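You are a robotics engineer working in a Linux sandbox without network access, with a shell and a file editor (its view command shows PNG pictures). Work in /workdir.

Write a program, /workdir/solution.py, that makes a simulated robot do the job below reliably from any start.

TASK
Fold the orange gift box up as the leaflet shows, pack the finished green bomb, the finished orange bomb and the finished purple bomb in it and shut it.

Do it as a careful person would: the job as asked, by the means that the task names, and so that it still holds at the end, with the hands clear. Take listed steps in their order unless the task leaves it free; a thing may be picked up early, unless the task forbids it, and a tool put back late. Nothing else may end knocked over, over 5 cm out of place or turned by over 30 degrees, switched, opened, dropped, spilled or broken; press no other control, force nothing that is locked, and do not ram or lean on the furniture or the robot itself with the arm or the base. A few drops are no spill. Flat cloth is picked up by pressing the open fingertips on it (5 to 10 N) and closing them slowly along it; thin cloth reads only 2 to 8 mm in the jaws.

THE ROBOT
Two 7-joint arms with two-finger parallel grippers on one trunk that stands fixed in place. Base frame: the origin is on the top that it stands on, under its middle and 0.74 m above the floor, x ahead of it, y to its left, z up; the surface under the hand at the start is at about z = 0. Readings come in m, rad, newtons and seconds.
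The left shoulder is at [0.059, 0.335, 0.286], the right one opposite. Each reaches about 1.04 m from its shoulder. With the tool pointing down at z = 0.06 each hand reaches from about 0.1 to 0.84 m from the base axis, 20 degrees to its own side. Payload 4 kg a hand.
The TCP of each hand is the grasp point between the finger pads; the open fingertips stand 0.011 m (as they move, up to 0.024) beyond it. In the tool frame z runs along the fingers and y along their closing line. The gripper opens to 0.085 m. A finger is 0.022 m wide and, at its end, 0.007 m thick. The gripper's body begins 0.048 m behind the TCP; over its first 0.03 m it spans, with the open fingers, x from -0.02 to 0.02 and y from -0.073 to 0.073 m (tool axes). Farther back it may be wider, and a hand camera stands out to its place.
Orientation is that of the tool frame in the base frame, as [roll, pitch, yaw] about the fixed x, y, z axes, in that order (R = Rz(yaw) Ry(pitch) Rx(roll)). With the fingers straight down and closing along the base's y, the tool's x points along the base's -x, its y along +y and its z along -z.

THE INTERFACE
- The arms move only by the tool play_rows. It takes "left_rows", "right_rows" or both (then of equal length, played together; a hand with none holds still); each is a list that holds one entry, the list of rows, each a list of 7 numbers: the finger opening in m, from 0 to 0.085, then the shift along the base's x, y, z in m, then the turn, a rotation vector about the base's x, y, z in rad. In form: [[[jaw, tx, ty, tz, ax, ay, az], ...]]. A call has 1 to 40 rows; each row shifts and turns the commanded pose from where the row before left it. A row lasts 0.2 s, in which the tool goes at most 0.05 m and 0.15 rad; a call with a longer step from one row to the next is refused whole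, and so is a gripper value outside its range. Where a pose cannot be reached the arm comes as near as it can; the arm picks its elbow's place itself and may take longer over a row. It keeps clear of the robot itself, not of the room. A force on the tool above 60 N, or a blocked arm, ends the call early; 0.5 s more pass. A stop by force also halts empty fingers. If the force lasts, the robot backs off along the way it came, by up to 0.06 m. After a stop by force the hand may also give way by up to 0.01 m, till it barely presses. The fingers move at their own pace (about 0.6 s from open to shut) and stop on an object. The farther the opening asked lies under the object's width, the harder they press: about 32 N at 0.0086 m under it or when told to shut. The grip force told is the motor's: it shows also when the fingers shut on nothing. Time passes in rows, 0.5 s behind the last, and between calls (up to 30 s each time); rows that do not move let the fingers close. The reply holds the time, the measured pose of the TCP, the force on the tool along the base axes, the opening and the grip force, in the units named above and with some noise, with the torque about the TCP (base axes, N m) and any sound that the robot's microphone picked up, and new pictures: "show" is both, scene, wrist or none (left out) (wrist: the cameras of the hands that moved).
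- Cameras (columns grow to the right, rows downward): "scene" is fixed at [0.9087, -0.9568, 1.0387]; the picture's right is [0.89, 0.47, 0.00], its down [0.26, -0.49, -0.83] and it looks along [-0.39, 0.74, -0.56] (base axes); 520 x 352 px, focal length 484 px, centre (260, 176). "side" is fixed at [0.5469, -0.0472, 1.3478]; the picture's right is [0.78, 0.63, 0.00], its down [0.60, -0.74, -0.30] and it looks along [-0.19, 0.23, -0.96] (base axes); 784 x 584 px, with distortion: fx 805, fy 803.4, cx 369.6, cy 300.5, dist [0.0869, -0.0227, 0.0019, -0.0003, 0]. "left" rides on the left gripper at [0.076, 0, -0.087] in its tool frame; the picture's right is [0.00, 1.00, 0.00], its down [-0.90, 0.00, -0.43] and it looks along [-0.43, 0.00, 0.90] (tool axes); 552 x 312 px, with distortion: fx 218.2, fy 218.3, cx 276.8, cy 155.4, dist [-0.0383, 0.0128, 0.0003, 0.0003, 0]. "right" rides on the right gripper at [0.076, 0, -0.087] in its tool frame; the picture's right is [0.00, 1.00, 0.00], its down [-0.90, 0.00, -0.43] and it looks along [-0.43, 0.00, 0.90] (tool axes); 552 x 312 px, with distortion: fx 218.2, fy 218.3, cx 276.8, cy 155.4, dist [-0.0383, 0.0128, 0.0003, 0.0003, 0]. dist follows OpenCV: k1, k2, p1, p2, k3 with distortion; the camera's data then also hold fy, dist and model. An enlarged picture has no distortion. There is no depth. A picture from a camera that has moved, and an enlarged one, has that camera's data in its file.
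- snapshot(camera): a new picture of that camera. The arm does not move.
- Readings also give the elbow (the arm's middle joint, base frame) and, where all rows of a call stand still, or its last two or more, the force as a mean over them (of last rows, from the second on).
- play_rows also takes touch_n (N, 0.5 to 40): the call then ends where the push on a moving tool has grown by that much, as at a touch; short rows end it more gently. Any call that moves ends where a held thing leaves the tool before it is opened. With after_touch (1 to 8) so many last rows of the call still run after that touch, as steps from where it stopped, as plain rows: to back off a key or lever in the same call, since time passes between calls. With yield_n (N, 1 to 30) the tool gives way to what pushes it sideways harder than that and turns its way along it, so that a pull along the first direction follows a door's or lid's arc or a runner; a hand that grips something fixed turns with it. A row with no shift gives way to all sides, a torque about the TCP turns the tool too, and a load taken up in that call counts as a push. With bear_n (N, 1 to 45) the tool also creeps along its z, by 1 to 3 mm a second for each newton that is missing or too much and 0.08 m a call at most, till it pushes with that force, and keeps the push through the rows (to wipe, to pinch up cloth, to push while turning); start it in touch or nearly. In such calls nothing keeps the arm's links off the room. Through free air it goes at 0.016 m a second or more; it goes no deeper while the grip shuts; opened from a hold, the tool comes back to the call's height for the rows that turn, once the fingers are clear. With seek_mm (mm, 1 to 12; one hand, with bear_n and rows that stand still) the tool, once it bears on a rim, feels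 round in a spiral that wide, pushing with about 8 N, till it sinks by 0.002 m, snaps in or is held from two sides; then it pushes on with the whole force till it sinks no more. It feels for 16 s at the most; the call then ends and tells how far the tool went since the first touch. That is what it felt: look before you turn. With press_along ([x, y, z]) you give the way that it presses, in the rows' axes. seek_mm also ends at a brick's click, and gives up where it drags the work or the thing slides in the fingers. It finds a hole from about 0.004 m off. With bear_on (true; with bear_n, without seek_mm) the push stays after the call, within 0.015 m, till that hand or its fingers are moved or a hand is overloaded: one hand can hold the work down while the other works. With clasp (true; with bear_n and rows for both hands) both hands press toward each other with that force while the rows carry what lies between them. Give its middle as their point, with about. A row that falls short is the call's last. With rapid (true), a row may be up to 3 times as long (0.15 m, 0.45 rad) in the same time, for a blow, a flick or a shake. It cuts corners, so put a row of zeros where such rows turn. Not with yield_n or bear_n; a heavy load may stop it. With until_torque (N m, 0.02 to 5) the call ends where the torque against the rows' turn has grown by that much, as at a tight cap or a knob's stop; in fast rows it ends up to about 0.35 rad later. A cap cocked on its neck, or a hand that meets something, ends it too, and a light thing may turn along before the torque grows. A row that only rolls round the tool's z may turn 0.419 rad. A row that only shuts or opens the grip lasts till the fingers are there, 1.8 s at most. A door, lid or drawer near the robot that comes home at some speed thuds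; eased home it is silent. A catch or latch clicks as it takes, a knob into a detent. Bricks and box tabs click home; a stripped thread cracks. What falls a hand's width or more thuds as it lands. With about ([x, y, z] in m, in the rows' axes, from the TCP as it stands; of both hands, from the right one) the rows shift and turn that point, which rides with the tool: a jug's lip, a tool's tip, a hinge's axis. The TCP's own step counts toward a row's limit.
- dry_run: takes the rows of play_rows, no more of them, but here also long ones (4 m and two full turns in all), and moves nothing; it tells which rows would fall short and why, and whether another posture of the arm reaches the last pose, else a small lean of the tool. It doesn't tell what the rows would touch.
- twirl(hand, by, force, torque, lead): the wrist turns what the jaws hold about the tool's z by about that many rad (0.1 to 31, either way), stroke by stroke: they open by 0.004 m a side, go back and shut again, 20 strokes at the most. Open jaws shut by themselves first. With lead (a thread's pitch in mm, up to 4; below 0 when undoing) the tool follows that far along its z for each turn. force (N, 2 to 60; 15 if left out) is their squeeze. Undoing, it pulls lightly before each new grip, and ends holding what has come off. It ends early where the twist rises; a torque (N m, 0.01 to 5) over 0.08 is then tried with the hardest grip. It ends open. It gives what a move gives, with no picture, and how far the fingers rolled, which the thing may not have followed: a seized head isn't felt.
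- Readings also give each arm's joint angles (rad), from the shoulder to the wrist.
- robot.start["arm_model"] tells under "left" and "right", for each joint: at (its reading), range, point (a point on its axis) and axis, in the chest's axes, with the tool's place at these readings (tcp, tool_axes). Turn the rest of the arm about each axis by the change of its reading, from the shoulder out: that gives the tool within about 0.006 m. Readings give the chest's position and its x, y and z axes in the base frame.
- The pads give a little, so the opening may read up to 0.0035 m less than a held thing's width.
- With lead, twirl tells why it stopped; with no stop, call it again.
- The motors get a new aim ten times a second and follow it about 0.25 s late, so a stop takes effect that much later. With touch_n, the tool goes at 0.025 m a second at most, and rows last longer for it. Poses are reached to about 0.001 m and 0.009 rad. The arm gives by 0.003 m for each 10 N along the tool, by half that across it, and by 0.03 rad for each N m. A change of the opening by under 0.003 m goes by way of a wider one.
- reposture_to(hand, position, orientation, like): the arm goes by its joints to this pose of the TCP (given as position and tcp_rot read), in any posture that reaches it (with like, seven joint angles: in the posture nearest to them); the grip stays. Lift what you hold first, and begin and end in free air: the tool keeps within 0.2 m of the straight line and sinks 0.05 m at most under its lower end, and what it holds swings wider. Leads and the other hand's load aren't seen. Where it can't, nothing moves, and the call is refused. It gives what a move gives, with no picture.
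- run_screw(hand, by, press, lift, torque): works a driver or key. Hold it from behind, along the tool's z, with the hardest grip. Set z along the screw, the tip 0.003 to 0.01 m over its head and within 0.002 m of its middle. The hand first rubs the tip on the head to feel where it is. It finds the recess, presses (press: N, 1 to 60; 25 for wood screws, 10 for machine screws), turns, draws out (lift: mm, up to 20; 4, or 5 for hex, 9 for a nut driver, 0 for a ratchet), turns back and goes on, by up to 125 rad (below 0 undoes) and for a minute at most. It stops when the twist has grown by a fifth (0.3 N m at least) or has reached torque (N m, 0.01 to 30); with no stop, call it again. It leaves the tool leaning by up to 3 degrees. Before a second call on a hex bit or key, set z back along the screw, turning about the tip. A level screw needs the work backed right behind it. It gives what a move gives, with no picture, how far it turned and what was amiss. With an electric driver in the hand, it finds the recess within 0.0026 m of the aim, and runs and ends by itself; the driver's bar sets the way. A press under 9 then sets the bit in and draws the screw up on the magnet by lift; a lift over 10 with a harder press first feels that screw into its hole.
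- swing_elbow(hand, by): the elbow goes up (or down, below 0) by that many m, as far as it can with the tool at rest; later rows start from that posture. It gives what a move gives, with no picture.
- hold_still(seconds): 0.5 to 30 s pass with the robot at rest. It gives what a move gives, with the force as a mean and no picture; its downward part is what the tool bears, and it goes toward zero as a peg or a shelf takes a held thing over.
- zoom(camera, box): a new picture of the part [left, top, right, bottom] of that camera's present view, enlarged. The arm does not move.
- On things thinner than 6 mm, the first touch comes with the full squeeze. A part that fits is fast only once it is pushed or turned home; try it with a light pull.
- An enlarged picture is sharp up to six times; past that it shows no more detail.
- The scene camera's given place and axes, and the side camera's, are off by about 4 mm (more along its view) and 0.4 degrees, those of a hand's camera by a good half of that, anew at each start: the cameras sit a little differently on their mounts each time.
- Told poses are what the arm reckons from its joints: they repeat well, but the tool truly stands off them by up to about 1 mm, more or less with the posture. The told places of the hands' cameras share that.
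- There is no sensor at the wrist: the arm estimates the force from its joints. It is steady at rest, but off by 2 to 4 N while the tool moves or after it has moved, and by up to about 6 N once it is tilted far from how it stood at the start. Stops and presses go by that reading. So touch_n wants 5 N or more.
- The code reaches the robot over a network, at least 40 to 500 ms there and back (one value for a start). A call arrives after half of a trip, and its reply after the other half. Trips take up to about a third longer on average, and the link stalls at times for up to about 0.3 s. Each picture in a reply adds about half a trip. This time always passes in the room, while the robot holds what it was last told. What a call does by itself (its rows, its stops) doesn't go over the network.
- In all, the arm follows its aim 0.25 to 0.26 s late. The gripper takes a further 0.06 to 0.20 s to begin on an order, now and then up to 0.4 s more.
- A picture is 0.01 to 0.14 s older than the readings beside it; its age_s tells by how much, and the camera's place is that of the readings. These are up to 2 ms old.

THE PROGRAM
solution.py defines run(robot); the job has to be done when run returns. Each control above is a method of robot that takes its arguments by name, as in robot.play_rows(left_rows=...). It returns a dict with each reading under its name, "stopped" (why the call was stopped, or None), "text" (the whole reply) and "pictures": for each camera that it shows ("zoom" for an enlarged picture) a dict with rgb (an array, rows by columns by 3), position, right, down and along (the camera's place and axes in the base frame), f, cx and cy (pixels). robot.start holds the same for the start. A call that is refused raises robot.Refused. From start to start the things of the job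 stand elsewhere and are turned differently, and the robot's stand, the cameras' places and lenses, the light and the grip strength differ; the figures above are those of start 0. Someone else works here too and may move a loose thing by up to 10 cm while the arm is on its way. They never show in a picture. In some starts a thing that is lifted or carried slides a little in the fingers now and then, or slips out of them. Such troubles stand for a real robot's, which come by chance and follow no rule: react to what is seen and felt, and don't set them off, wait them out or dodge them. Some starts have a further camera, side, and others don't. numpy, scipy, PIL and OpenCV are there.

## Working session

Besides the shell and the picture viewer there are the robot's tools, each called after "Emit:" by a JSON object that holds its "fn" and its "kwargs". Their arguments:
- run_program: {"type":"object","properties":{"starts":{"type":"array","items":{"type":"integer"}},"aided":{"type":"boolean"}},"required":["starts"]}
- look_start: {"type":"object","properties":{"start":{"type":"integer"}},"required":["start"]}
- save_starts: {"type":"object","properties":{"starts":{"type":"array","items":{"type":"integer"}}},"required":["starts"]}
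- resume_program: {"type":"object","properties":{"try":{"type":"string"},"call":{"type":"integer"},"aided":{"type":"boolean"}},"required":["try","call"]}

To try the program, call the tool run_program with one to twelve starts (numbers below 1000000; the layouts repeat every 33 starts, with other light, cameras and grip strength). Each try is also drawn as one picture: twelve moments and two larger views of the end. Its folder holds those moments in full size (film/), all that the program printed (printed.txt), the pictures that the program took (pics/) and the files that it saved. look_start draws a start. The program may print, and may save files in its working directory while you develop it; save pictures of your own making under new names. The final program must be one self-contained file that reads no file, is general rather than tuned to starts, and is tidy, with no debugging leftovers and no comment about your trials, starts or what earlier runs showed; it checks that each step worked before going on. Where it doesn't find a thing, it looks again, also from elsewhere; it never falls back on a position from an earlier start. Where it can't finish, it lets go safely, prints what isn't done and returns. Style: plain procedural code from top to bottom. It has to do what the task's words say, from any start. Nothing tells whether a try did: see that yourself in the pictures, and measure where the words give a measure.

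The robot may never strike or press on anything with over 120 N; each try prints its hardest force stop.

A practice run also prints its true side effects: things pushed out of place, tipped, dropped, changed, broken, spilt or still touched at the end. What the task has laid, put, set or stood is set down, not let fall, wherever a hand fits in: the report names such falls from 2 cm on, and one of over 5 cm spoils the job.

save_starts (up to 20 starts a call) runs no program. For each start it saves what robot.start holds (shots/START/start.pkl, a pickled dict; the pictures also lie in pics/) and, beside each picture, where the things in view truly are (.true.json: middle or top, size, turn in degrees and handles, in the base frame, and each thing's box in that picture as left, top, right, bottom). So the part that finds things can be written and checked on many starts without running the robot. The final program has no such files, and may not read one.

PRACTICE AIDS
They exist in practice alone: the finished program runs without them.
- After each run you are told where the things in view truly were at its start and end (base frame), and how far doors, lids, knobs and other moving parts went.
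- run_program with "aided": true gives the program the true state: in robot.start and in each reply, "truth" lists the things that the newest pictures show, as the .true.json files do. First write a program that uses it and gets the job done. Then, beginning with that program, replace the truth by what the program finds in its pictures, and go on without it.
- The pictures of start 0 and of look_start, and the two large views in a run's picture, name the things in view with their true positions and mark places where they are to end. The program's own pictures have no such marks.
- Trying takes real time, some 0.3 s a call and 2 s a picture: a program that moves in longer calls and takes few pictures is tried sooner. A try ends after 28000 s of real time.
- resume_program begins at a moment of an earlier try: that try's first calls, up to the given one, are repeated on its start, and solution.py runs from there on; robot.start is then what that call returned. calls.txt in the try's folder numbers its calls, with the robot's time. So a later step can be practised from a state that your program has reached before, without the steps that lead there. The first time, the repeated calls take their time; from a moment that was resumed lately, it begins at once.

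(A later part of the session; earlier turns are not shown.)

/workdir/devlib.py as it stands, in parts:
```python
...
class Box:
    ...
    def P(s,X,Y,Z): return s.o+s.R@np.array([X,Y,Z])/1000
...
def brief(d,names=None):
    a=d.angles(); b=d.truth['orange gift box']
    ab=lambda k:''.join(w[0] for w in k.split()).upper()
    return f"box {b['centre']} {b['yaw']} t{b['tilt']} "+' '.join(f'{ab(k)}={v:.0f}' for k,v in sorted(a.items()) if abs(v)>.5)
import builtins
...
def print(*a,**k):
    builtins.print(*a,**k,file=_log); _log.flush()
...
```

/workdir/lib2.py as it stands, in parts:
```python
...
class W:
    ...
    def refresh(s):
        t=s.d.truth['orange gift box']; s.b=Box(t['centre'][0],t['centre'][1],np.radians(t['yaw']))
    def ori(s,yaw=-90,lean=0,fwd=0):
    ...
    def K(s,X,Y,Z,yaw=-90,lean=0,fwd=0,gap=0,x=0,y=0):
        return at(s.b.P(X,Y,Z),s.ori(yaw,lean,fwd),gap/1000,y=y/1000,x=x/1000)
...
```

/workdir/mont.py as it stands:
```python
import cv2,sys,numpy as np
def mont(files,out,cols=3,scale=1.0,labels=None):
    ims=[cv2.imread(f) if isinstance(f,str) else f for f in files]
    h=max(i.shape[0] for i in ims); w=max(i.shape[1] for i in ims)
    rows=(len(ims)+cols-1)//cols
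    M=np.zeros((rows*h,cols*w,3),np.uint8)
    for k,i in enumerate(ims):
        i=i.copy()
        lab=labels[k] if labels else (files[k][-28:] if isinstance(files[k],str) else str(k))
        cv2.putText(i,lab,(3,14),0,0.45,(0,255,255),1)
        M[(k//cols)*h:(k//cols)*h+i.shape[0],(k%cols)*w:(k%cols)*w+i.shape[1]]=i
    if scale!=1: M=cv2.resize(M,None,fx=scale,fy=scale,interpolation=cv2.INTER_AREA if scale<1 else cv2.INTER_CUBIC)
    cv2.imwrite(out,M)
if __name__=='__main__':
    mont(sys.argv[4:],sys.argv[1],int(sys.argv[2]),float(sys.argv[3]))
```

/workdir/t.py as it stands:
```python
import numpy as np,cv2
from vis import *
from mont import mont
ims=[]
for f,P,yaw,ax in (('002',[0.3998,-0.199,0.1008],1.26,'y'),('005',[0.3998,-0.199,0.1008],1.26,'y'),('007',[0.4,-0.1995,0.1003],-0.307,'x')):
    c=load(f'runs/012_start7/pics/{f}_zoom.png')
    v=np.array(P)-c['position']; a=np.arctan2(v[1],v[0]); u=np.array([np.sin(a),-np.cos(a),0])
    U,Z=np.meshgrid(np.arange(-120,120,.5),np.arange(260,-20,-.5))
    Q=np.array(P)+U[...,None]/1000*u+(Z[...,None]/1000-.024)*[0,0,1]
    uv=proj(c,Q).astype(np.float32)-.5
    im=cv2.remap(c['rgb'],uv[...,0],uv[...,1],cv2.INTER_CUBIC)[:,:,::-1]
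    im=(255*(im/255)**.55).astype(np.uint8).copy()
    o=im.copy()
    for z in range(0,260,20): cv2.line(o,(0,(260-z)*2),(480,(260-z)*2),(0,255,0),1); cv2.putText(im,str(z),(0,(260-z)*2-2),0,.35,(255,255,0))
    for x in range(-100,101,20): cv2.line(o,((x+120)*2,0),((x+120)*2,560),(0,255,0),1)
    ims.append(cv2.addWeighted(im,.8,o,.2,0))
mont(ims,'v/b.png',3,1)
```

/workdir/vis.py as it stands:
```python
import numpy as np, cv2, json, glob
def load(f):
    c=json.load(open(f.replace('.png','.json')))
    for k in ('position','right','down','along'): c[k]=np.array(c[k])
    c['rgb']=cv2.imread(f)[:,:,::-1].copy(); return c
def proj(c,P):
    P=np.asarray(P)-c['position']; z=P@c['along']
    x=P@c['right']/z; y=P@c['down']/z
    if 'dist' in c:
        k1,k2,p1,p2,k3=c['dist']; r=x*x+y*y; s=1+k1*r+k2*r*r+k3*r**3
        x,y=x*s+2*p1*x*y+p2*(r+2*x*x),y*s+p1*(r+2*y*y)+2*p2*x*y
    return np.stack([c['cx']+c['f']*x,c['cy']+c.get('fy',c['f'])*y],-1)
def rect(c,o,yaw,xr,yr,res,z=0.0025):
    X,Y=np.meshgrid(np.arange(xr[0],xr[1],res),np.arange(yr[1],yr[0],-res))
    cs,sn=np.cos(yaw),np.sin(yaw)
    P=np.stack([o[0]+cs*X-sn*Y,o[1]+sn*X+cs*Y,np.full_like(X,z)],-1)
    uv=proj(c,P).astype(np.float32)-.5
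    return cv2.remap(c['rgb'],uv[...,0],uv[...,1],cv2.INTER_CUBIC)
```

View /workdir/start0/pics/000_scene.png

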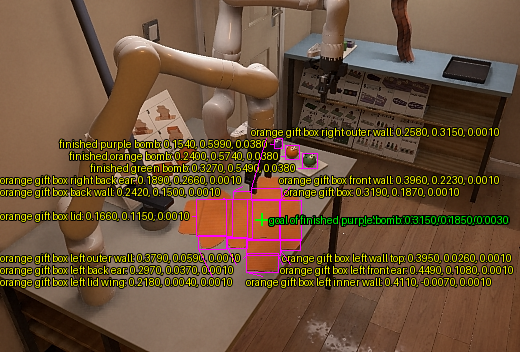

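View /workdir/start0/pics/000_side.png

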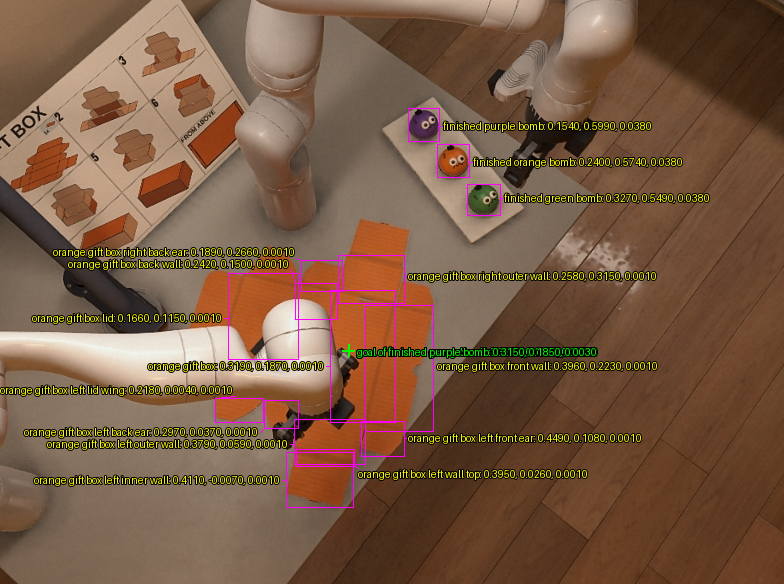

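View /workdir/v/maps.png

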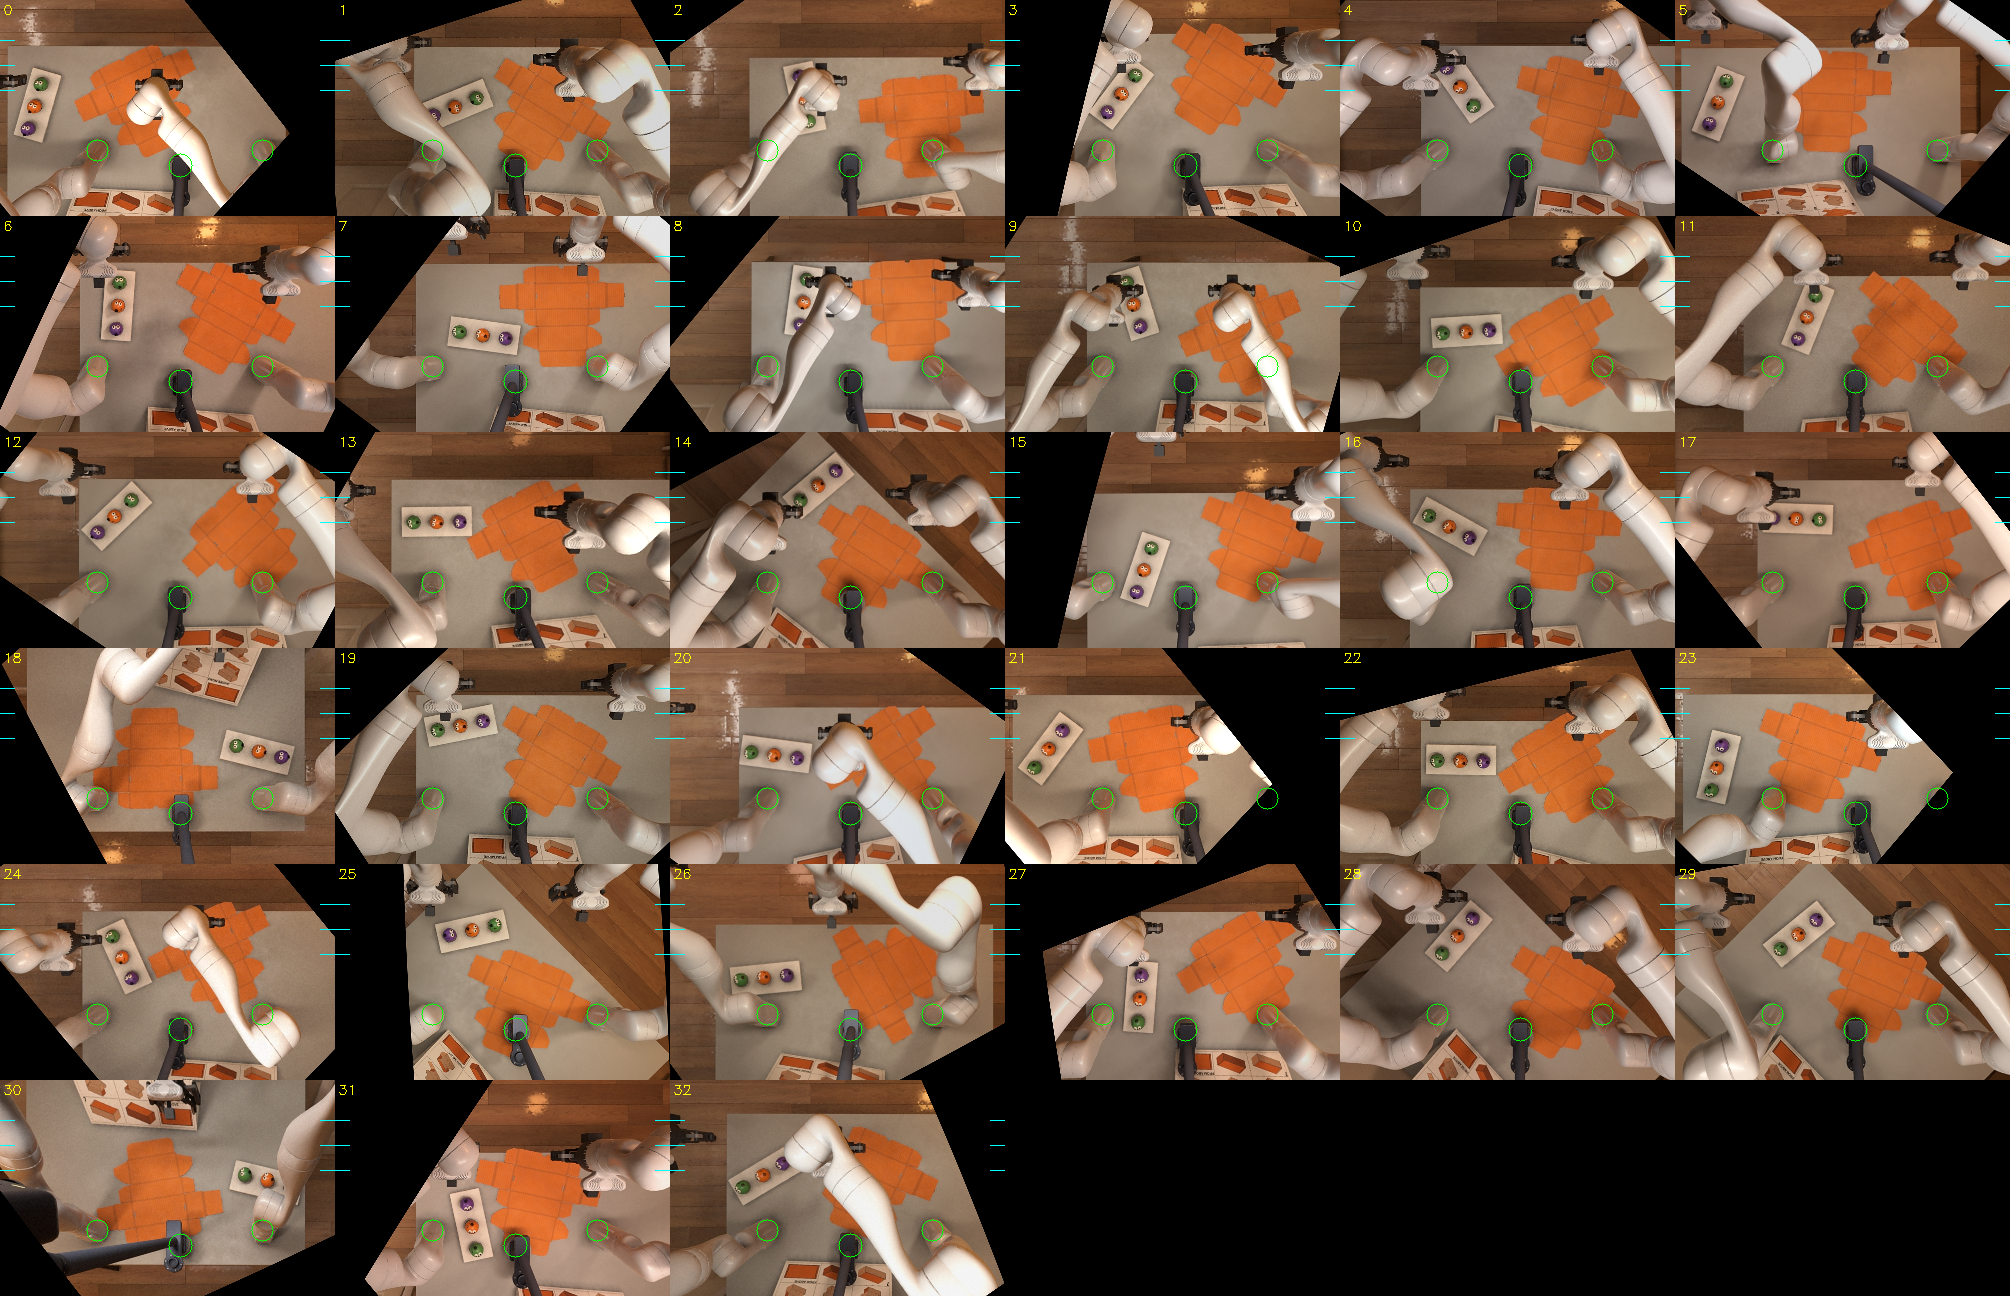

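```bash
cd /workdir; cat runs/014_start7/log.txt | cut -c1-200; cat runs/014_start7/calls.txt | cut -c1-150 | tail -40; cat true_poses.json | head -c 2500; cat maps.py; ls v; ls shots/7 shots/7/pics
```

```text
STOP stopped in row 5 (left hand): the force on the tool changed by as much
press [-36.3  98.6   8. ] [ 9.9  1.4 35. ] g0.0 box [0.344, -0.186, 0.001] 91.0 t0 
STOP stopped in row 10 (right hand): the force on the tool changed by as mu
 push [ -45.  -130.1   -0.6] [-1.2 -7.1  4.6] g0.0 box [0.344, -0.186, 0.001] 91.0 t0 
lift45 [ -45.4 -112.8   45.3] [ 0.5 -7.4  4.8] g0.0 box [0.344, -0.187, 0.001] 91.0 t0 FW=42
 rel [ -45.  -139.4   20. ] [1.1 3.  0.1] g0.0 box [0.344, -0.187, 0.001] 91.0 t0 FW=18
curl28 [-45.2 -90.8  91. ] [-1.5 -3.3 -0.6] g0.0 box [0.34, -0.187, 0.021] 91.0 t23 BW=23 FW=35
curl84 [-44.9  51.7 149.5] [ -3.5 -15.2   0.5] g0.0 box [0.299, -0.187, 0.052] 91.0 t82 BW=82 FW=37 LOW=1
 back [ -44.9 -120.9   99.4] [-0.8  1.8 -2.1] g0.0 box [0.334, -0.187, 0.031] 91.0 t36 BW=36 FW=18 LOW=1
free [150.6 151.9 182.2] [1.4 0.6 1.4] g0.0 box [0.334, -0.187, 0.031] 91.0 t36 BW=36 FW=18 LOW=1 ROW=1
STOP stopped in row 5 (right hand): the force on the tool changed by as muc
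hold [-34.9 -20.    8. ] [-0.9  5.  34. ] g64.8 box [0.344, -0.187, 0.001] 91.0 t0 BW=32 FW=18
N [109.6 201.3  60.8] [1.  0.7 0.3] g0.0 box [0.344, -0.187, 0.001] 91.0 t0 BW=32 FW=18
N65 [110.   84.1 127.3] [-1.1  1.9  2.6] g0.0 box [0.345, -0.187, 0.001] 91.0 t0 BW=80 FW=18 L=6 RLW=2
N80 [110.2  24.2 117.4] [1.7 0.4 3.3] g0.0 box [0.345, -0.187, 0.001] 91.0 t0 BW=104 FW=18 L=6 RLW=2
B92 [80.7 59.6 37.3] [-0.4  2.3  2.2] g0.0 box [0.343, -0.195, 0.001] 93.0 t0 BW=114 FW=17 L=5 RLW=3 ROW=1
B124 [81.6 35.3 30.6] [5.3 8.7 9.9] g0.0 box [0.344, -0.195, 0.001] 92.0 t0 BW=132 FW=17 L=-12 RLW=2
B140 [82.1 26.8 26.6] [ 7.8 16.4 22. ] g0.0 box [0.346, -0.194, 0.001] 91.0 t0 BW=139 FW=17 LBE=-5 L=-23 RBE=-5 RLW=5
B156 [81.4 21.3 22.4] [15.2 22.3 37.8] g0.0 box [0.348, -0.194, 0.001] 90.0 t0 BW=145 FW=17 LBE=-19 L=-32 RBE=-19 RLW=4
held [80.6 18.8 21. ] [10.9 18.5 34.7] g0.0 box [0.35, -0.195, 0.001] 90.0 t0 BW=147 FW=17 LBE=-26 L=-36 RBE=-26 RLW=4
back [211.4 131.9 101.8] [-0.5 -2.3  3.2] g0.0 box [0.35, -0.195, 0.001] 90.0 t0 BW=84 FW=17 LBE=-12 L=-14 RBE=-12 RLW=1
1 10.8 s play_rows
2 11.5 s play_rows
3 13.2 s play_rows
4 14.9 s play_rows
5 17.4 s play_rows
6 19.2 s play_rows
7 24.1 s play_rows
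8 26.9 s play_rows
9 29.2 s play_rows
10 32.6 s play_rows
11 32.7 s zoom
12 36.3 s play_rows
13 38.0 s play_rows
14 41.0 s play_rows
15 41.0 s zoom
16 42.6 s play_rows
17 43.4 s play_rows
18 45.0 s play_rows
19 46.7 s play_rows
20 46.8 s snapshot
21 46.9 s zoom
22 49.0 s play_rows
23 49.1 s zoom
24 51.0 s play_rows
25 52.2 s play_rows
26 52.3 s zoom
27 54.6 s play_rows
28 54.6 s zoom
29 56.8 s play_rows
30 58.2 s play_rows
31 60.3 s play_rows
32 60.4 s zoom
33 73.0 s hold_still
34 76.9 s play_rows
35 77.0 s snapshot
36 77.1 s zoom
[[0.3189729292717257, 0.18690376675908799, 2.015097664369824], [0.2627493160310395, -0.15590738334043913, 1.0200285241415556], [0.2285987681704354, -0.286862446222949, 1.6532140390932553], [0.39706967225618195, -0.17652854676611618, 1.0056867850590872], [0.29054900779275317, -0.2330110713656243, 1.327723809772484], [0.3389695089612798, 0.10953411625441023, 1.5320990262564151], [0.31036700942653206, -0.22643858194418862, 1.0646211496728397], [0.3435420498323421, -0.1854153145605455, 1.5875279957985284], [0.3631172382296745, -0.2294831729305377, 1.6230766105540375], [0.23112068370747113, -0.21264212921517234, 1.9564716912449076], [0.18178034451373626, -0.13483050149845838, 2.0842730324706427], [0.24635159307639384, -0.2288864737832288, 0.8541899674362934], [0.2856113977210005, -0.22290880735319482, 2.3361816410503877], [0.30875910055153144, -0.044047684068231105, 2.0465513607269687], [0.20419724630262773, -0.10075370464092284, 1.0067081123390005], [0.2748479477459672, -0.3056660307842208, 1.18295502458458], [0.3050550899941277, -0.14806639772320906, 1.4897514308639899], [0.24298144301500937, -0.21391741690157232, 1.899559529185477], [0.14403387554763306, 0.1085095567726792, -1.6612655911534473], [0.2716058214822241, -0.18418402454587415, 1.0601539181839275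], [0.262107846583776, -0.1054223275084211, 2.133073071012098], [0.2956185146382646, 0.14549486167174347, 1.7671067976570418], [0.24693539636727696, -0.14710823741199514, 2.1046324151612286], [0.2898273875625532, 0.14302950708558942, 1.2295198480033047], [0.3523825411121518, -0.1078845801154023, 2.013369306093606], [0.1675993316603363, -0.05421032265173707, 1.1863607984035724], [0.1822253392380484, -0.08169358882764906, -2.6301569056386733], [0.311505450959906, -0.1994224174828018, 2.0977452274604778], [0.1751470062761769, -0.19536355376779202, 1.0292720251252676], [0.230590722012118, -0.11152104339324427, 1.1638825478453476], [0.13882587139921218, 0.07855666647140826, -1.386089676846646], [0.25195976021520494, -0.09063786224927066, 1.3669205758708882], [0.31620714984592546, -0.10609251386118061, 1.1627054568704092]]import numpy as np,cv2,json
from vis import *
from mont import mont
ims=[]
res=.004
for s in range(33):
    c=load(f'shots/{s}/pics/000_side.png')
    # picture: up = +x, left = +y
    im=rect(c,(0,0),-np.pi/2,(-.72,.62),(-.2,.66),res,z=0)[:,:,::-1].copy()
    im=np.clip(im*(150/np.percentile(im,80)),0,255).astype(np.uint8)
    px=lambda x,y:(int((-y+.72)/res),int((.66-x)/res))
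    for p,r in (((0,0),.05),((.06,.33),.046),((.06,-.33),.046)): cv2.circle(im,px(*p),int(r/res),(0,255,0),1)
    for x in (.3,.4,.5): cv2.line(im,px(x,.72),px(x,.66),(255,255,0),1); cv2.line(im,px(x,-.62),px(x,-.56),(255,255,0),1)
    ims.append(im)
mont(ims,'v/maps.png',6,1,[str(i) for i in range(33)])
a.png
b.png
maps.png
rect_raw.png
shots/7:
pics
start.pkl

shots/7/pics:
000_left.json
000_left.png
000_left.true.json
000_right.json
000_right.png
000_right.true.json
000_scene.json
000_scene.png
000_scene.true.json
000_side.json
000_side.png
000_side.true.json
```

```bash
cd /workdir; python3 -c "
import pickle,numpy as np
np.set_printoptions(precision=4,suppress=True,linewidth=200)
s=pickle.load(open('shots/7/start.pkl','rb'))
print([k for k in s])
m=s['arm_model']['left']
for k,v in m.items(): print(k,v)
for i in (0,5,18,25,30):
    s=pickle.load(open(f'shots/{i}/start.pkl','rb')); print(i,s['arm_model']['right']['point'][1] if 'point' in s['arm_model']['right'] else s['arm_model']['right']['joints'][1]['point'],s['chest position'])
"; cat runs/015_start7/log.txt | head -5 | cut -c1-200; ls runs/015_start7
```

```text
['stopped', 'text', 'clock', 'left_position', 'left_tcp_rot', 'left_contact_force', 'left_moment', 'left_finger_gap', 'left_grip_force', 'left_joint angles', 'left_elbow', 'right_position', 'right_tcp_rot', 'right_contact_force', 'right_moment', 'right_finger_gap', 'right_grip_force', 'right_joint angles', 'right_elbow', 'chest position', 'chest axes', 'pictures', 'arm_model']
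at [0.15586, 0.39933, -0.55554, 1.42332, 0.20926, 1.37497, 2.42234]
range [[-3.05433, 3.05433], [-2.19911, 2.19911], [-3.05433, 3.05433], [0.03491, 2.53073], [-3.05433, 3.05433], [-2.04204, 2.04204], [-3.05433, 3.05433]]
point [[0.06, 0.33, -0.1283], [0.0608, 0.3353, 0.0], [0.1426, 0.3289, 0.1939], [0.2195, 0.3114, 0.389], [0.3699, 0.1722, 0.3504], [0.4483, 0.1038, 0.3302], [0.4484, 0.1031, 0.1627]]
axis [[0.0, 0.0, -1.0], [0.1552, 0.9879, 0.0], [0.3841, -0.0603, 0.9213], [0.6119, 0.7639, -0.205], [0.7404, -0.6444, -0.1913], [0.6563, 0.7545, -0.0012], [0.0018, -0.0031, -1.0]]
slides [False, False, False, False, False, False, False]
tcp [0.4487, 0.1027, 0.0207]
tool_axes [[-1.0, -0.0033, -0.0017], [-0.0033, 1.0, -0.0031], [0.0018, -0.0031, -1.0]]
0 [0.0642, -0.3333, 0.0] [0.0, 0.0001, 0.2859]
5 [0.0642, -0.3333, 0.0] [0.0, 0.0002, 0.2857]
18 [0.0588, -0.3352, 0.0] [-0.0001, -0.0001, 0.2859]
25 [0.0605, -0.3354, 0.0] [-0.0001, -0.0001, 0.2858]
30 [0.0578, -0.3349, 0.0] [-0.0001, -0.0001, 0.2859]
STOP stopped in row 7 (right hand): the force on the tool changed by as muc
hold [-44.4  27.7   5. ] [ 0.8  6.5 34.8] g77.3 box [0.35, -0.195, 0.001] 90.0 t0 BW=84 FW=17 LBE=-12 L=-14 RBE=-12 RLW=1
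over [224.7 141.8  81.2] [0.1 0.5 2.6] g0.0 box [0.35, -0.195, 0.001] 90.0 t0 BW=84 FW=17 LBE=-12 L=-14 RBE=-12 RLW=1
held [224.7 141.8  81.3] [-0.8 -0.6  3.3] g0.0 box [0.35, -0.195, 0.001] 90.0 t0 BW=84 FW=17 LBE=-12 L=-14 RBE=-12 RLW=1
rel [225.  115.8 113.9] [-0.5  1.8 -0.4] g0.0 box [0.35, -0.195, 0.001] 90.0 t0 BW=84 FW=17 LBE=-12 L=-14 RBE=-12 RLW=1
calls.txt
film
film.png
log.txt
pics
printed.txt
solution.py
```

```bash
cd /workdir; mkdir -p old src; mv e?.py devlib.py lib2.py t.py old/; cat > src/a_core.py <<'EOF'
from types import SimpleNamespace

import cv2
import numpy as np
from scipy import ndimage, optimize
from scipy.spatial.transform import Rotation

HANDS = ('left', 'right')
SHOULDER = {'left': np.array([60., 330., 286.]), 'right': np.array([60., -330., 286.])}
WRIST_BACK = 309.5

# The robot, its latest readings, the hands' commanded poses and what is known of the scene.
S = SimpleNamespace(robot=None, last=None, aim={}, bearing=set(), box=None)


class Failed(Exception):
    """A step could not be done."""


# ---------------------------------------------------------------- geometry (mm and degrees)

def sin(a):
    return np.sin(np.radians(a))


def cos(a):
    return np.cos(np.radians(a))


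def angle_of(x, y):
    return np.degrees(np.arctan2(y, x))


def wrap(a):
    return (a + 180) % 360 - 180


def turn(x=0., y=0., z=0.):
    return Rotation.from_rotvec([x, y, z], degrees=True).as_matrix()


def pointing_down(yaw):
    return np.array([[cos(yaw), sin(yaw), 0], [sin(yaw), -cos(yaw), 0], [0, 0, -1.]])


def to_world(points, box=None):
    x, y, yaw = S.box if box is None else box
    return np.asarray(points, float) @ turn(z=yaw).T + [x, y, 0]


def to_box(points, box=None):
    x, y, yaw = S.box if box is None else box
    return (np.asarray(points, float) - [x, y, 0]) @ turn(z=yaw)


def tip_length(gap):
    """How far the fingertips stand beyond the TCP."""
    return 24 - np.sqrt(57 ** 2 - 5 ** 2) + np.sqrt(57 ** 2 - (gap / 2 - 5) ** 2)


def world_pose(point, axes, gap=0., x=0., y=0.):
    """The pose (TCP, axes, opening) that puts the point (x, y) of the fingertips' plane at `point`."""
    return np.asarray(point, float) - axes @ [x, y, tip_length(gap)], axes, gap


def at(X, Y, Z, yaw=-90, lean=0, fwd=0, gap=0, x=0, y=0):
    """A pose in the box's frame; the hand leans to +X by `lean` and to the front by `fwd`."""
    axes = turn(z=S.box[2]) @ turn(y=lean) @ turn(x=fwd) @ pointing_down(yaw)
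    return world_pose(to_world([X, Y, Z]), axes, gap, x, y)


def shifted(pose, dx=0., dy=0., dz=0., gap=None):
    return pose[0] + [dx, dy, dz], pose[1], pose[2] if gap is None else gap


# ---------------------------------------------------------------- motion

def measured(hand):
    axes = Rotation.from_euler('xyz', S.last[hand + '_tcp_rot']).as_matrix()
    return 1000 * np.array(S.last[hand + '_position']), axes, 1000 * S.last[hand + '_finger_gap']


def tip(hand):
    """Where the fingertips' middle is, in the box's frame."""
    place, axes, gap = measured(hand)
    return to_box(place + axes[:, 2] * tip_length(gap))


def force(hand):
    return np.array(S.last[hand + '_contact_force']) @ turn(z=S.box[2])


def sync(hand):
    place, axes, gap = measured(hand)
    S.aim[hand] = place, axes, S.aim[hand][2] if hand in S.aim else min(max(gap, 0), 85)


def split(hand, pose):
    """A pose's tilt (a rotation vector) and yaw, the yaw unwound as the wrist has to hold it."""
    place, axes, _ = pose
    yaw = angle_of(axes[0, 0] - axes[1, 1], axes[1, 0] + axes[0, 1])
    reach = place - WRIST_BACK * axes[:, 2] - SHOULDER[hand]
    outward = angle_of(reach[0], reach[1])
    tilt = Rotation.from_matrix(axes @ pointing_down(yaw).T).as_rotvec(degrees=True)
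    return tilt, outward + wrap(yaw - outward)


def rows_for(keys, step):
    """Rows that take the hands through keys: dicts of hand -> pose, with 'rows' for a least number of rows."""
    hands = [hand for hand in HANDS if any(hand in key for key in keys)]
    rows = {hand: [] for hand in hands}
    now = {hand: S.aim[hand] for hand in hands}
    for key in keys:
        count, ends = key.get('rows', 1), {}
        for hand in hands:
            a, b = now[hand], key.get(hand, now[hand])
            (tilt_a, yaw_a), (tilt_b, yaw_b) = split(hand, a), split(hand, b)
            ends[hand] = a, b, tilt_a, tilt_b, yaw_a, yaw_b
            swing = np.linalg.norm(tilt_b - tilt_a) + abs(yaw_b - yaw_a)
            count = max(count, int(np.ceil(max(np.linalg.norm(b[0] - a[0]) / key.get('step', step), swing / 8) - 1e-6)))
        for hand in hands:
            a, b, tilt_a, tilt_b, yaw_a, yaw_b = ends[hand]
            before = a[1]
            for t in np.arange(1, count + 1) / count:
                axes = turn(*(tilt_a + t * (tilt_b - tilt_a))) @ pointing_down(yaw_a + t * (yaw_b - yaw_a))
                gap = np.clip(a[2] + t * (b[2] - a[2]), 0, 85)
                spin = Rotation.from_matrix(axes @ before.T).as_rotvec()
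                rows[hand].append([float(v) for v in (gap / 1000, *(b[0] - a[0]) / count / 1000, *spin)])
                before = axes
            now[hand] = b
    return rows, now


def play(keys, step=40, **options):
    """Move through the keys; returns why the move ended early, or None."""
    rows, ends = rows_for(keys, step)
    for first in range(0, len(next(iter(rows.values()))), 40):
        batch = {hand + '_rows': [rows[hand][first:first + 40]] for hand in rows}
        S.last = S.robot.play_rows(**batch, **options)
        dbg_note(S.last)
        why = S.last['stopped'] or ('fell short' if 'short' in S.last['text'] else None)
        if why:
            dbg_stop(why)
            for hand in rows:
                sync(hand)
            return why
    S.aim.update(ends)
    return None


def move(hand, poses, **options):
    """Move one hand through poses; a pair (pose, n) takes n rows at least."""
    return play([{hand: p[0], 'rows': p[1]} if len(p) == 2 else {hand: p} for p in poses], **options)


def wait(seconds):
    S.last = S.robot.hold_still(seconds=seconds)
    dbg_note(S.last)


def touch(hand, pose, newtons=6):
    """Creep toward the pose until something is felt; tells whether it was."""
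    return bool(move(hand, [pose], step=2, touch_n=newtons)) and bool(S.last['stopped'])


def hold_down(hand, X, Y, newtons=35, **way):
    """Press the card onto the table at (X, Y), and keep pressing while the other hand works."""
    move(hand, [at(X, Y, 16, **way)])
    if not touch(hand, at(X, Y, -12, **way)):
        raise Failed('the card was not felt under the hand')
    still = [[S.aim[hand][2] / 1000] + [0.] * 6] * 6
    S.last = S.robot.play_rows(**{hand + '_rows': [still]}, bear_n=newtons, bear_on=True, press_along=[0, 0, -1])
    sync(hand)


def let_up(hand, rise=40):
    """Take a pressing hand off the card."""
    move(hand, [(shifted(S.aim[hand], dz=rise), 3)])
    sync(hand)


def begin(robot):
    S.robot, S.last, S.aim = robot, robot.start, {}
    for hand in HANDS:
        sync(hand)
EOF
cat > src/dev.py <<'EOF'
# ---- development only
import builtins
np.set_printoptions(precision=1,suppress=True,linewidth=200)
_log=open('log.txt','w'); T={}; CAM={}
def log(*a): builtins.print(*a,file=_log); _log.flush()
def dbg_note(r):
    t=r.get('truth')
    if t:
        if isinstance(t,dict): t=t.get('things',t)
        for x in t: T[x['name'].replace('orange gift box ','')]=x
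    return r
def dbg_stop(why):
    if 'changed by' not in why: log('  STOP',why[:90], S.last['text'][max(0,S.last['text'].find('short')-120):][:420] if why=='fell short' else '')
def A(): return {''.join(w[0] for w in k.split()).upper():v['now'] for k,v in T.items() if 'now' in v}
def brief():
    if 'orange gift box' not in T: return ''
    b=T['orange gift box']
    return f"[{b['centre'][0]*1000:.0f} {b['centre'][1]*1000:.0f} {b['yaw']:.0f}"+(f" t{b['tilt']}" if b['tilt'] else '')+'] '+' '.join(f'{k}={v:.0f}' for k,v in sorted(A().items()) if abs(v)>1.5)
def dbg(t,h=None,q=False):
    s=''
    if h:
        s=f"{h[0]} {tip(h).round(0)} F{force(h).round(0)} g{measured(h)[2]:.0f}".replace('. ',' ').replace('.]',']')
        if q: s+=' q'+str(np.degrees(S.last[h+'_joint angles']).round().astype(int))
    log(t,' '.join(s.split()),brief())
def true_box():
    t=T['orange gift box']; S.box=np.array([t['centre'][0]*1000,t['centre'][1]*1000,t['yaw']],float)
def dbg_all():
    r=dbg_note(S.robot.snapshot(camera='side')); CAM['side']=r['pictures']['side']
def dbg_look(X=0,Y=0,Z=60,half=200,cam='scene'):
    if cam not in CAM: CAM[cam]=(S.robot.start.get('pictures') or {}).get(cam) or S.robot.snapshot(camera=cam)['pictures'][cam]
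    c=CAM[cam]; P=to_world([X,Y,Z])/1000-c['position']; z=P@c['along']
    u=c['cx']+c['f']*(P@c['right'])/z; v=c['cy']+c['f']*(P@c['down'])/z
    H,W=c['rgb'].shape[:2]; a=half/1000*c['f']/z; b=a*H/W
    dbg_note(S.robot.zoom(camera=cam,box=[int(max(0,u-a)),int(max(0,v-b)),int(min(W,u+a)),int(min(H,v+b))]))
EOF
cat > mk.sh <<'EOF'
#!/bin/bash
# development build: sources + dev helpers + experiment
cat src/[a-y]_*.py src/dev.py "$@" > solution.py; python3 -m py_compile solution.py
EOF
cat > last.sh <<'EOF'
#!/bin/bash
r=$(ls -d runs/* | tail -1); echo $r; cat $r/log.txt 2>/dev/null | tail -${N:-100} | cut -c1-${W:-600}; grep -A12 Traceback $r/printed.txt | tail -8
ls $r/pics/*${P:-zoom}.png 2>/dev/null| grep -v /000_ | tail -${M:-12} > /tmp/pl; [ -s /tmp/pl ] && python3 mont.py v/a.png ${1:-3} ${2:-1} $(cat /tmp/pl)
true
EOF
python3 - <<'EOF'
s=open('/workdir/mont.py').read()
s=s.replace("    h=max(i.shape[0]","    if len({i.shape for i in ims})>1: ims=[cv2.resize(i,(520,int(i.shape[0]*520/i.shape[1])),interpolation=cv2.INTER_AREA) for i in ims]\n    h=max(i.shape[0]")
open('/workdir/mont.py','w').write(s)
EOF
cat > e7.py <<'EOF'
def run(robot):
    begin(robot); dbg_note(robot.start); S.box=np.array([344,-185.5,91.]); K=at
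    L,R='left','right'; X=-45
    F=lambda Y,Z,f=0,X=X:K(X,Y,Z,fwd=f,x=-11)
    play([{L:K(X+270,80,250,0,10),R:F(-130,200)}]); dbg('a',L,1); dbg('a',R,1)
    play([{L:K(X+70,100,150,0,30),R:F(-130,100)},{L:K(X+10,100,20,0,30),R:F(-125,15)}])
    hold_down(L,X+10,100,yaw=0,lean=30); dbg('press',L,1)
    touch(R,F(-125,-10,2)); z0=tip(R)[2]; dbg('t',R,1)
    Ar=lambda a,r:F(-51-r*cos(a),z0+r*sin(a))
    move(R,[(F(-124,z0-3,2),2),(F(-113,z0-3,2),4)])
    move(R,[Ar(a,62) for a in range(2,46,2)]); dbg('lift45',R)
    move(R,[Ar(a,62) for a in range(44,19,-3)]+[Ar(18,70),Ar(15,80)])
    def curl(tb,tf):
        hy,hz=51-102*cos(tb),1.2+102*sin(tb); a=tb+tf
        if a<=90: return F(hy-68*cos(a)-1.2*sin(a),max(3,hz+68*sin(a)-14))
        return F(hy-54*cos(a)-1.2*sin(a),hz+54*sin(a)-1.2*cos(a))
    ks=[curl(t,20+.25*t) for t in range(0,85,4)]
    move(R,[F(-125,8)]+ks); dbg('curl84',R,1)
    move(R,ks[:7:-1]+[F(-110,100)])
    H=dict(fwd=35,gap=60)
    move(R,[K(-35,-60,150,**H)]); let_up(L)
    move(L,[K(60,100,150,0,30),K(150,150,200,0,10)]); dbg('free',L,1)
    move(R,[K(-35,-10,75,**H),K(-35,-20,35,**H)])
    hold_down(R,-35,-20,**H); dbg_all(); true_box(); dbg('hold',R,1)
    def N(tb,tl,X=109,s=96,over=14):
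        hy,hz=51+68*cos(tb),1.2+68*sin(tb); a=tb+tl
        if a<=90: Y,Z=hy+s*cos(a)+1.2*sin(a)+5,hz+s*sin(a)-over
        else: Y,Z=hy+(s-over)*cos(a)+1.2*sin(a),hz+(s-over)*sin(a)-1.2*cos(a)
        return K(X,Y+7,Z,0,10)
    move(L,[K(150,215,160,0,10),K(112,215,120,0,10),K(109,215,65,0,10),N(34,0,over=24)]); dbg('N',L,1)
    move(L,[N(t,0,over=24) for t in (38,42,46,50,55,60,65,70)]); dbg('N70',L)
    move(L,[N(t,4,over=24) for t in (75,80,85,90,95)]); dbg('N95',L)
    B=lambda t,r=54,X=80:K(X,51+r*cos(t)+1.2*sin(t)+7,1.2+r*sin(t)-1.2*cos(t),0,10)
    move(L,[N(95,4,X=80,over=24),(N(95,4,X=80,s=30),4),(B(100),4)]); dbg('B100',L)
    move(L,[B(t) for t in range(104,142,4)]); dbg('B140',L)
    move(L,[B(t) for t in range(142,161,2)]); dbg('B160',L); dbg_look()
    wait(12); dbg('held',L)
    move(L,[B(t) for t in range(152,90,-6)]+[K(90,130,70,0,10),K(210,130,120,0,10)]); dbg_all(); dbg('back',L,1); true_box()
    let_up(R); H=dict(fwd=15,gap=70)
    move(R,[K(-45,20,40,**H)]); hold_down(R,-45,28,**H); dbg('hold',R,1)
    X=65; F=lambda Y,Z:K(X,Y,Z,lean=20,x=-11)
    def Q(a):
        if a<=90: return F(-51-68*cos(a)-1.2*sin(a),max(5,68*sin(a)-14))
        return F(-51-54*cos(a)-1.2*sin(a),3+54*sin(a)-1.2*cos(a))
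    move(L,[K(230,100,120,lean=20),K(210,-130,120,lean=20),F(-130,60),F(-130,8)]); dbg('f',L,1)
    move(L,[Q(a) for a in range(17,140,8)]+[Q(a) for a in range(141,166,4)]); dbg('over',L,1)
    wait(10); dbg('held',L); dbg_look()
    move(L,[Q(a) for a in range(160,60,-12)]+[F(-110,50)]); dbg('rel',L)
    move(L,[K(200,-110,50,lean=50)]); dbg('out',L,1); dbg_look()
EOF
./mk.sh e7.py
```

```text
(no output)
```

Emit:
{"fn": "run_program", "kwargs": {"starts": [7], "aided": true}}

```text
start 7: the program ran to its end; ended at 107 s after 41 calls; force stops 3, the hardest at 77 N; side effects: giftbox is still touched; giftbox front is still touched; picture: runs/016_start7/film.png
truly, at the start (base frame, m): orange gift box middle [0.344, -0.185, 0.001], turned 91.0 degrees; finished green bomb middle [0.198, 0.213, 0.038], turned -178.0 degrees; orange gift box inside top [0.34, -0.185, 0.003], turned 91.0 degrees; finished orange bomb middle [0.185, 0.124, 0.038], turned 160.0 degrees; finished purple bomb middle [0.173, 0.035, 0.038], turned 177.0 degrees; orange gift box front wall middle [0.429, -0.184, 0.001], turned to 0.0 degrees (shut 90.0, open 0.0); orange gift box left front ear middle [0.429, -0.311, 0.001], turned to -0.0 degrees (shut 90.0, open 0.0); orange gift box left outer wall middle [0.346, -0.327, 0.001], turned to -0.0 degrees (shut 90.0, open 0.0); orange gift box back wall middle [0.258, -0.187, 0.001], turned to -0.0 degrees (shut 90.0, open 0.0); orange gift box right front ear middle [0.426, -0.057, 0.001], turned to -0.0 degrees (shut 90.0, open 0.0); orange gift box left wall top middle [0.346, -0.364, 0.001], turned to -0.0 degrees (shut 90.0, open 0.0); orange gift box left back ear middle [0.262, -0.313, 0.001], turned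 to 0.0 degrees (shut 90.0, open 0.0); orange gift box right outer wall middle [0.342, -0.044, 0.001], turned to -0.0 degrees (shut 90.0, open 0.0); orange gift box right inner wall middle [0.341, 0.029, 0.001], turned to -0.0 degrees (shut 90.0, open 0.0); orange gift box left inner wall middle [0.347, -0.4, 0.001], turned to -0.0 degrees (shut 90.0, open 0.0); orange gift box right wall top middle [0.341, -0.007, 0.001], turned to -0.0 degrees (shut 90.0, open 0.0)
truly, at the end (base frame, m): orange gift box middle [0.287, -0.183, 0.006], turned 59.0 degrees; finished green bomb middle [0.198, 0.213, 0.038], turned -178.0 degrees; orange gift box inside top [0.284, -0.181, 0.007], turned 59.0 degrees; finished orange bomb middle [0.185, 0.124, 0.038], turned 160.0 degrees; finished purple bomb middle [0.173, 0.035, 0.038], turned 177.0 degrees; orange gift box front wall middle [0.36, -0.227, 0.001], turned to 5.1 degrees (shut 90.0, open 0.0); orange gift box right inner wall middle [0.398, 0.001, 0.006], turned to -0.1 degrees (shut 90.0, open 0.0); orange gift box left front ear middle [0.293, -0.334, 0.001], turned to 0.1 degrees (shut 90.0, open 0.0); orange gift box right wall top middle [0.379, -0.03, 0.006], turned to -0.0 degrees (shut 90.0, open 0.0); orange gift box left outer wall middle [0.214, -0.304, 0.006], turned to 0.2 degrees (shut 90.0, open 0.0); orange gift box back wall middle [0.247, -0.158, 0.044], turned to 91.6 degrees (shut 90.0, open 0.0); orange gift box right outer wall middle [0.36, -0.061, 0.006], turned to 0.1 degrees (shut 90.0, open 0.0); orange gift box right front ear middle [0.424, -0.117, 0.002], turned to 1.5 degrees (shut 90.0, open 0.0); orange gift box left back ear middle [0.171, -0.254, 0.044], turned to -41.6 degrees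 (shut 90.0, open 0.0); orange gift box left wall top middle [0.195, -0.335, 0.006], turned to -0.0 degrees (shut 90.0, open 0.0); orange gift box right back ear middle [0.296, -0.047, 0.044], turned to -41.6 degrees (shut 90.0, open 0.0)
truly, parts that move: orange gift box front wall turns from 90 (shut) to 0 (open) degrees: 0 at the start, 0 to 41 on the way, 5.1 at the end; orange gift box left front ear turns from 90 (shut) to 0 (open) degrees: -0 at the start, -0 to 0.1 on the way, 0.1 at the end; orange gift box left outer wall turns from 90 (shut) to 0 (open) degrees: -0 at the start, -0 to 0.7 on the way, 0.2 at the end; orange gift box back wall turns from 90 (shut) to 0 (open) degrees: -0 at the start, -0 to 162.7 on the way, 91.6 at the end; orange gift box right front ear turns from 90 (shut) to 0 (open) degrees: -0 at the start, -0 to 1.5 on the way, 1.5 at the end; orange gift box left wall top turns from 90 (shut) to 0 (open) degrees: -0 at the start, -0 to -0 on the way, -0 at the end; orange gift box left back ear turns from 90 (shut) to 0 (open) degrees: 0 at the start, -75.4 to 0.3 on the way, -41.6 at the end; orange gift box right outer wall turns from 90 (shut) to 0 (open) degrees: -0 at the start, -0 to 0.6 on the way, 0.1 at the end
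```

```bash
cd /workdir; ./last.sh
```

```text
runs/016_start7
a l [225 79 251] F[-0 -0 2] g0 q[ 43 3 -6 111 -7 59 -137] [344 -185 91] 
a r [ -43 -141 200] F[-1 0 1] g0 q[ 1 23 -18 94 8 64 -20] [344 -185 91] 
press l [-37 98 8] F[10 3 36] g0 q[ 50 48 -21 111 -24 -5 -127] [344 -185 91] 
t r [ -43 -135 -1] F[-1 1 1] g0 q[ 5 42 -13 107 15 33 -26] [344 -187 91] 
lift45 r [ -44 -114 46] F[-2 -8 3] g0 [344 -187 91] FW=41
curl84 r [-44 52 150] F[ -2 -14 1] g0 q[ 3 5 -21 131 3 44 -25] [299 -188 91 t83] BW=82 FW=36
free l [150 150 199] F[0 1 2] g0 q[ 62 10 -5 113 -4 47 -156] [335 -187 91 t36] BW=36 FW=18
hold r [-32 -21 8] F[-0 4 34] g65 q[ 4 55 -15 93 4 68 -18] [345 -187 91] BW=32 FW=18
N l [109 200 68] F[1 2 1] g0 q[ 82 27 7 120 -14 24 -154] [345 -187 91] BW=32 FW=18
N70 l [109 121 131] F[0 1 2] g0 [345 -187 91] BW=67 FW=18 L=4
N95 l [109 42 139] F[2 2 4] g0 [345 -187 91] BW=95 FW=18 L=6
B100 l [84 49 65] F[20 7 24] g0 [343 -197 93] BW=163 FW=17 L=-97 LBE=-74 LLW=3 RBE=-73 RLW=3 TF=17
  STOP stopped in row 8 (left hand): the force on the tool passed its limit at 61 N (the readings 
B140 l [83 31 73] F[5 3 9] g0 [344 -197 93] BW=161 FW=17 L=-84 LBE=-74 RBE=-74 RLW=3 TF=4
  STOP stopped in row 3 (left hand): the force on the tool passed its limit at 75 N (the readings 
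B160 l [80 15 75] F[ 1 1 12] g0 [345 -202 93] BW=161 FW=17 L=-76 LBE=-74 RBE=-74 RLW=2 TF=4
held l [80 15 75] F[ 2 0 11] g0 [345 -202 93] BW=161 FW=17 L=-76 LBE=-75 RBE=-75 RLW=2 TF=4
  STOP stopped in row 3 (left hand): the force on the tool passed its limit at 77 N (the readings 
back l [79 -3 76] F[ 3 -2 9] g0 q[ 59 34 8 103 -19 31 -129] [344 -204 93] BW=160 FW=17 L=-64 LBE=-73 RBE=-73 RLW=2 TF=4
hold r [-45 28 4] F[-2 5 36] g77 q[ 4 39 -13 124 9 32 -21] [287 -182 59] BW=155 L=-51 LBE=-58 RBE=-58
f l [ 65 -139 4] F[-0 1 2] g0 q[ 28 54 -21 85 5 29 -47] [287 -183 59 t5] BW=92 FW=5 L=-40 LBE=-42 RBE=-58
over l [65 -9 14] F[ 0 -0 2] g0 q[ 41 45 -17 104 3 16 -57] [287 -183 59 t5] BW=92 FW=5 L=-41 LBE=-42 RBE=-42
held l [65 -9 14] F[-1 -1 2] g0 [287 -183 59 t5] BW=92 FW=5 L=-41 LBE=-42 RBE=-42
rel l [ 66 -119 46] F[ 0 -0 2] g0 [287 -183 59 t5] BW=92 FW=5 L=-41 LBE=-42 RBE=-42
out l [ 201 -108 46] F[-0 -3 4] g0 q[-25 66 -56 120 12 1 -17] [287 -183 59 t5] BW=92 FW=5 L=-41 LBE=-42 RBE=-42
```

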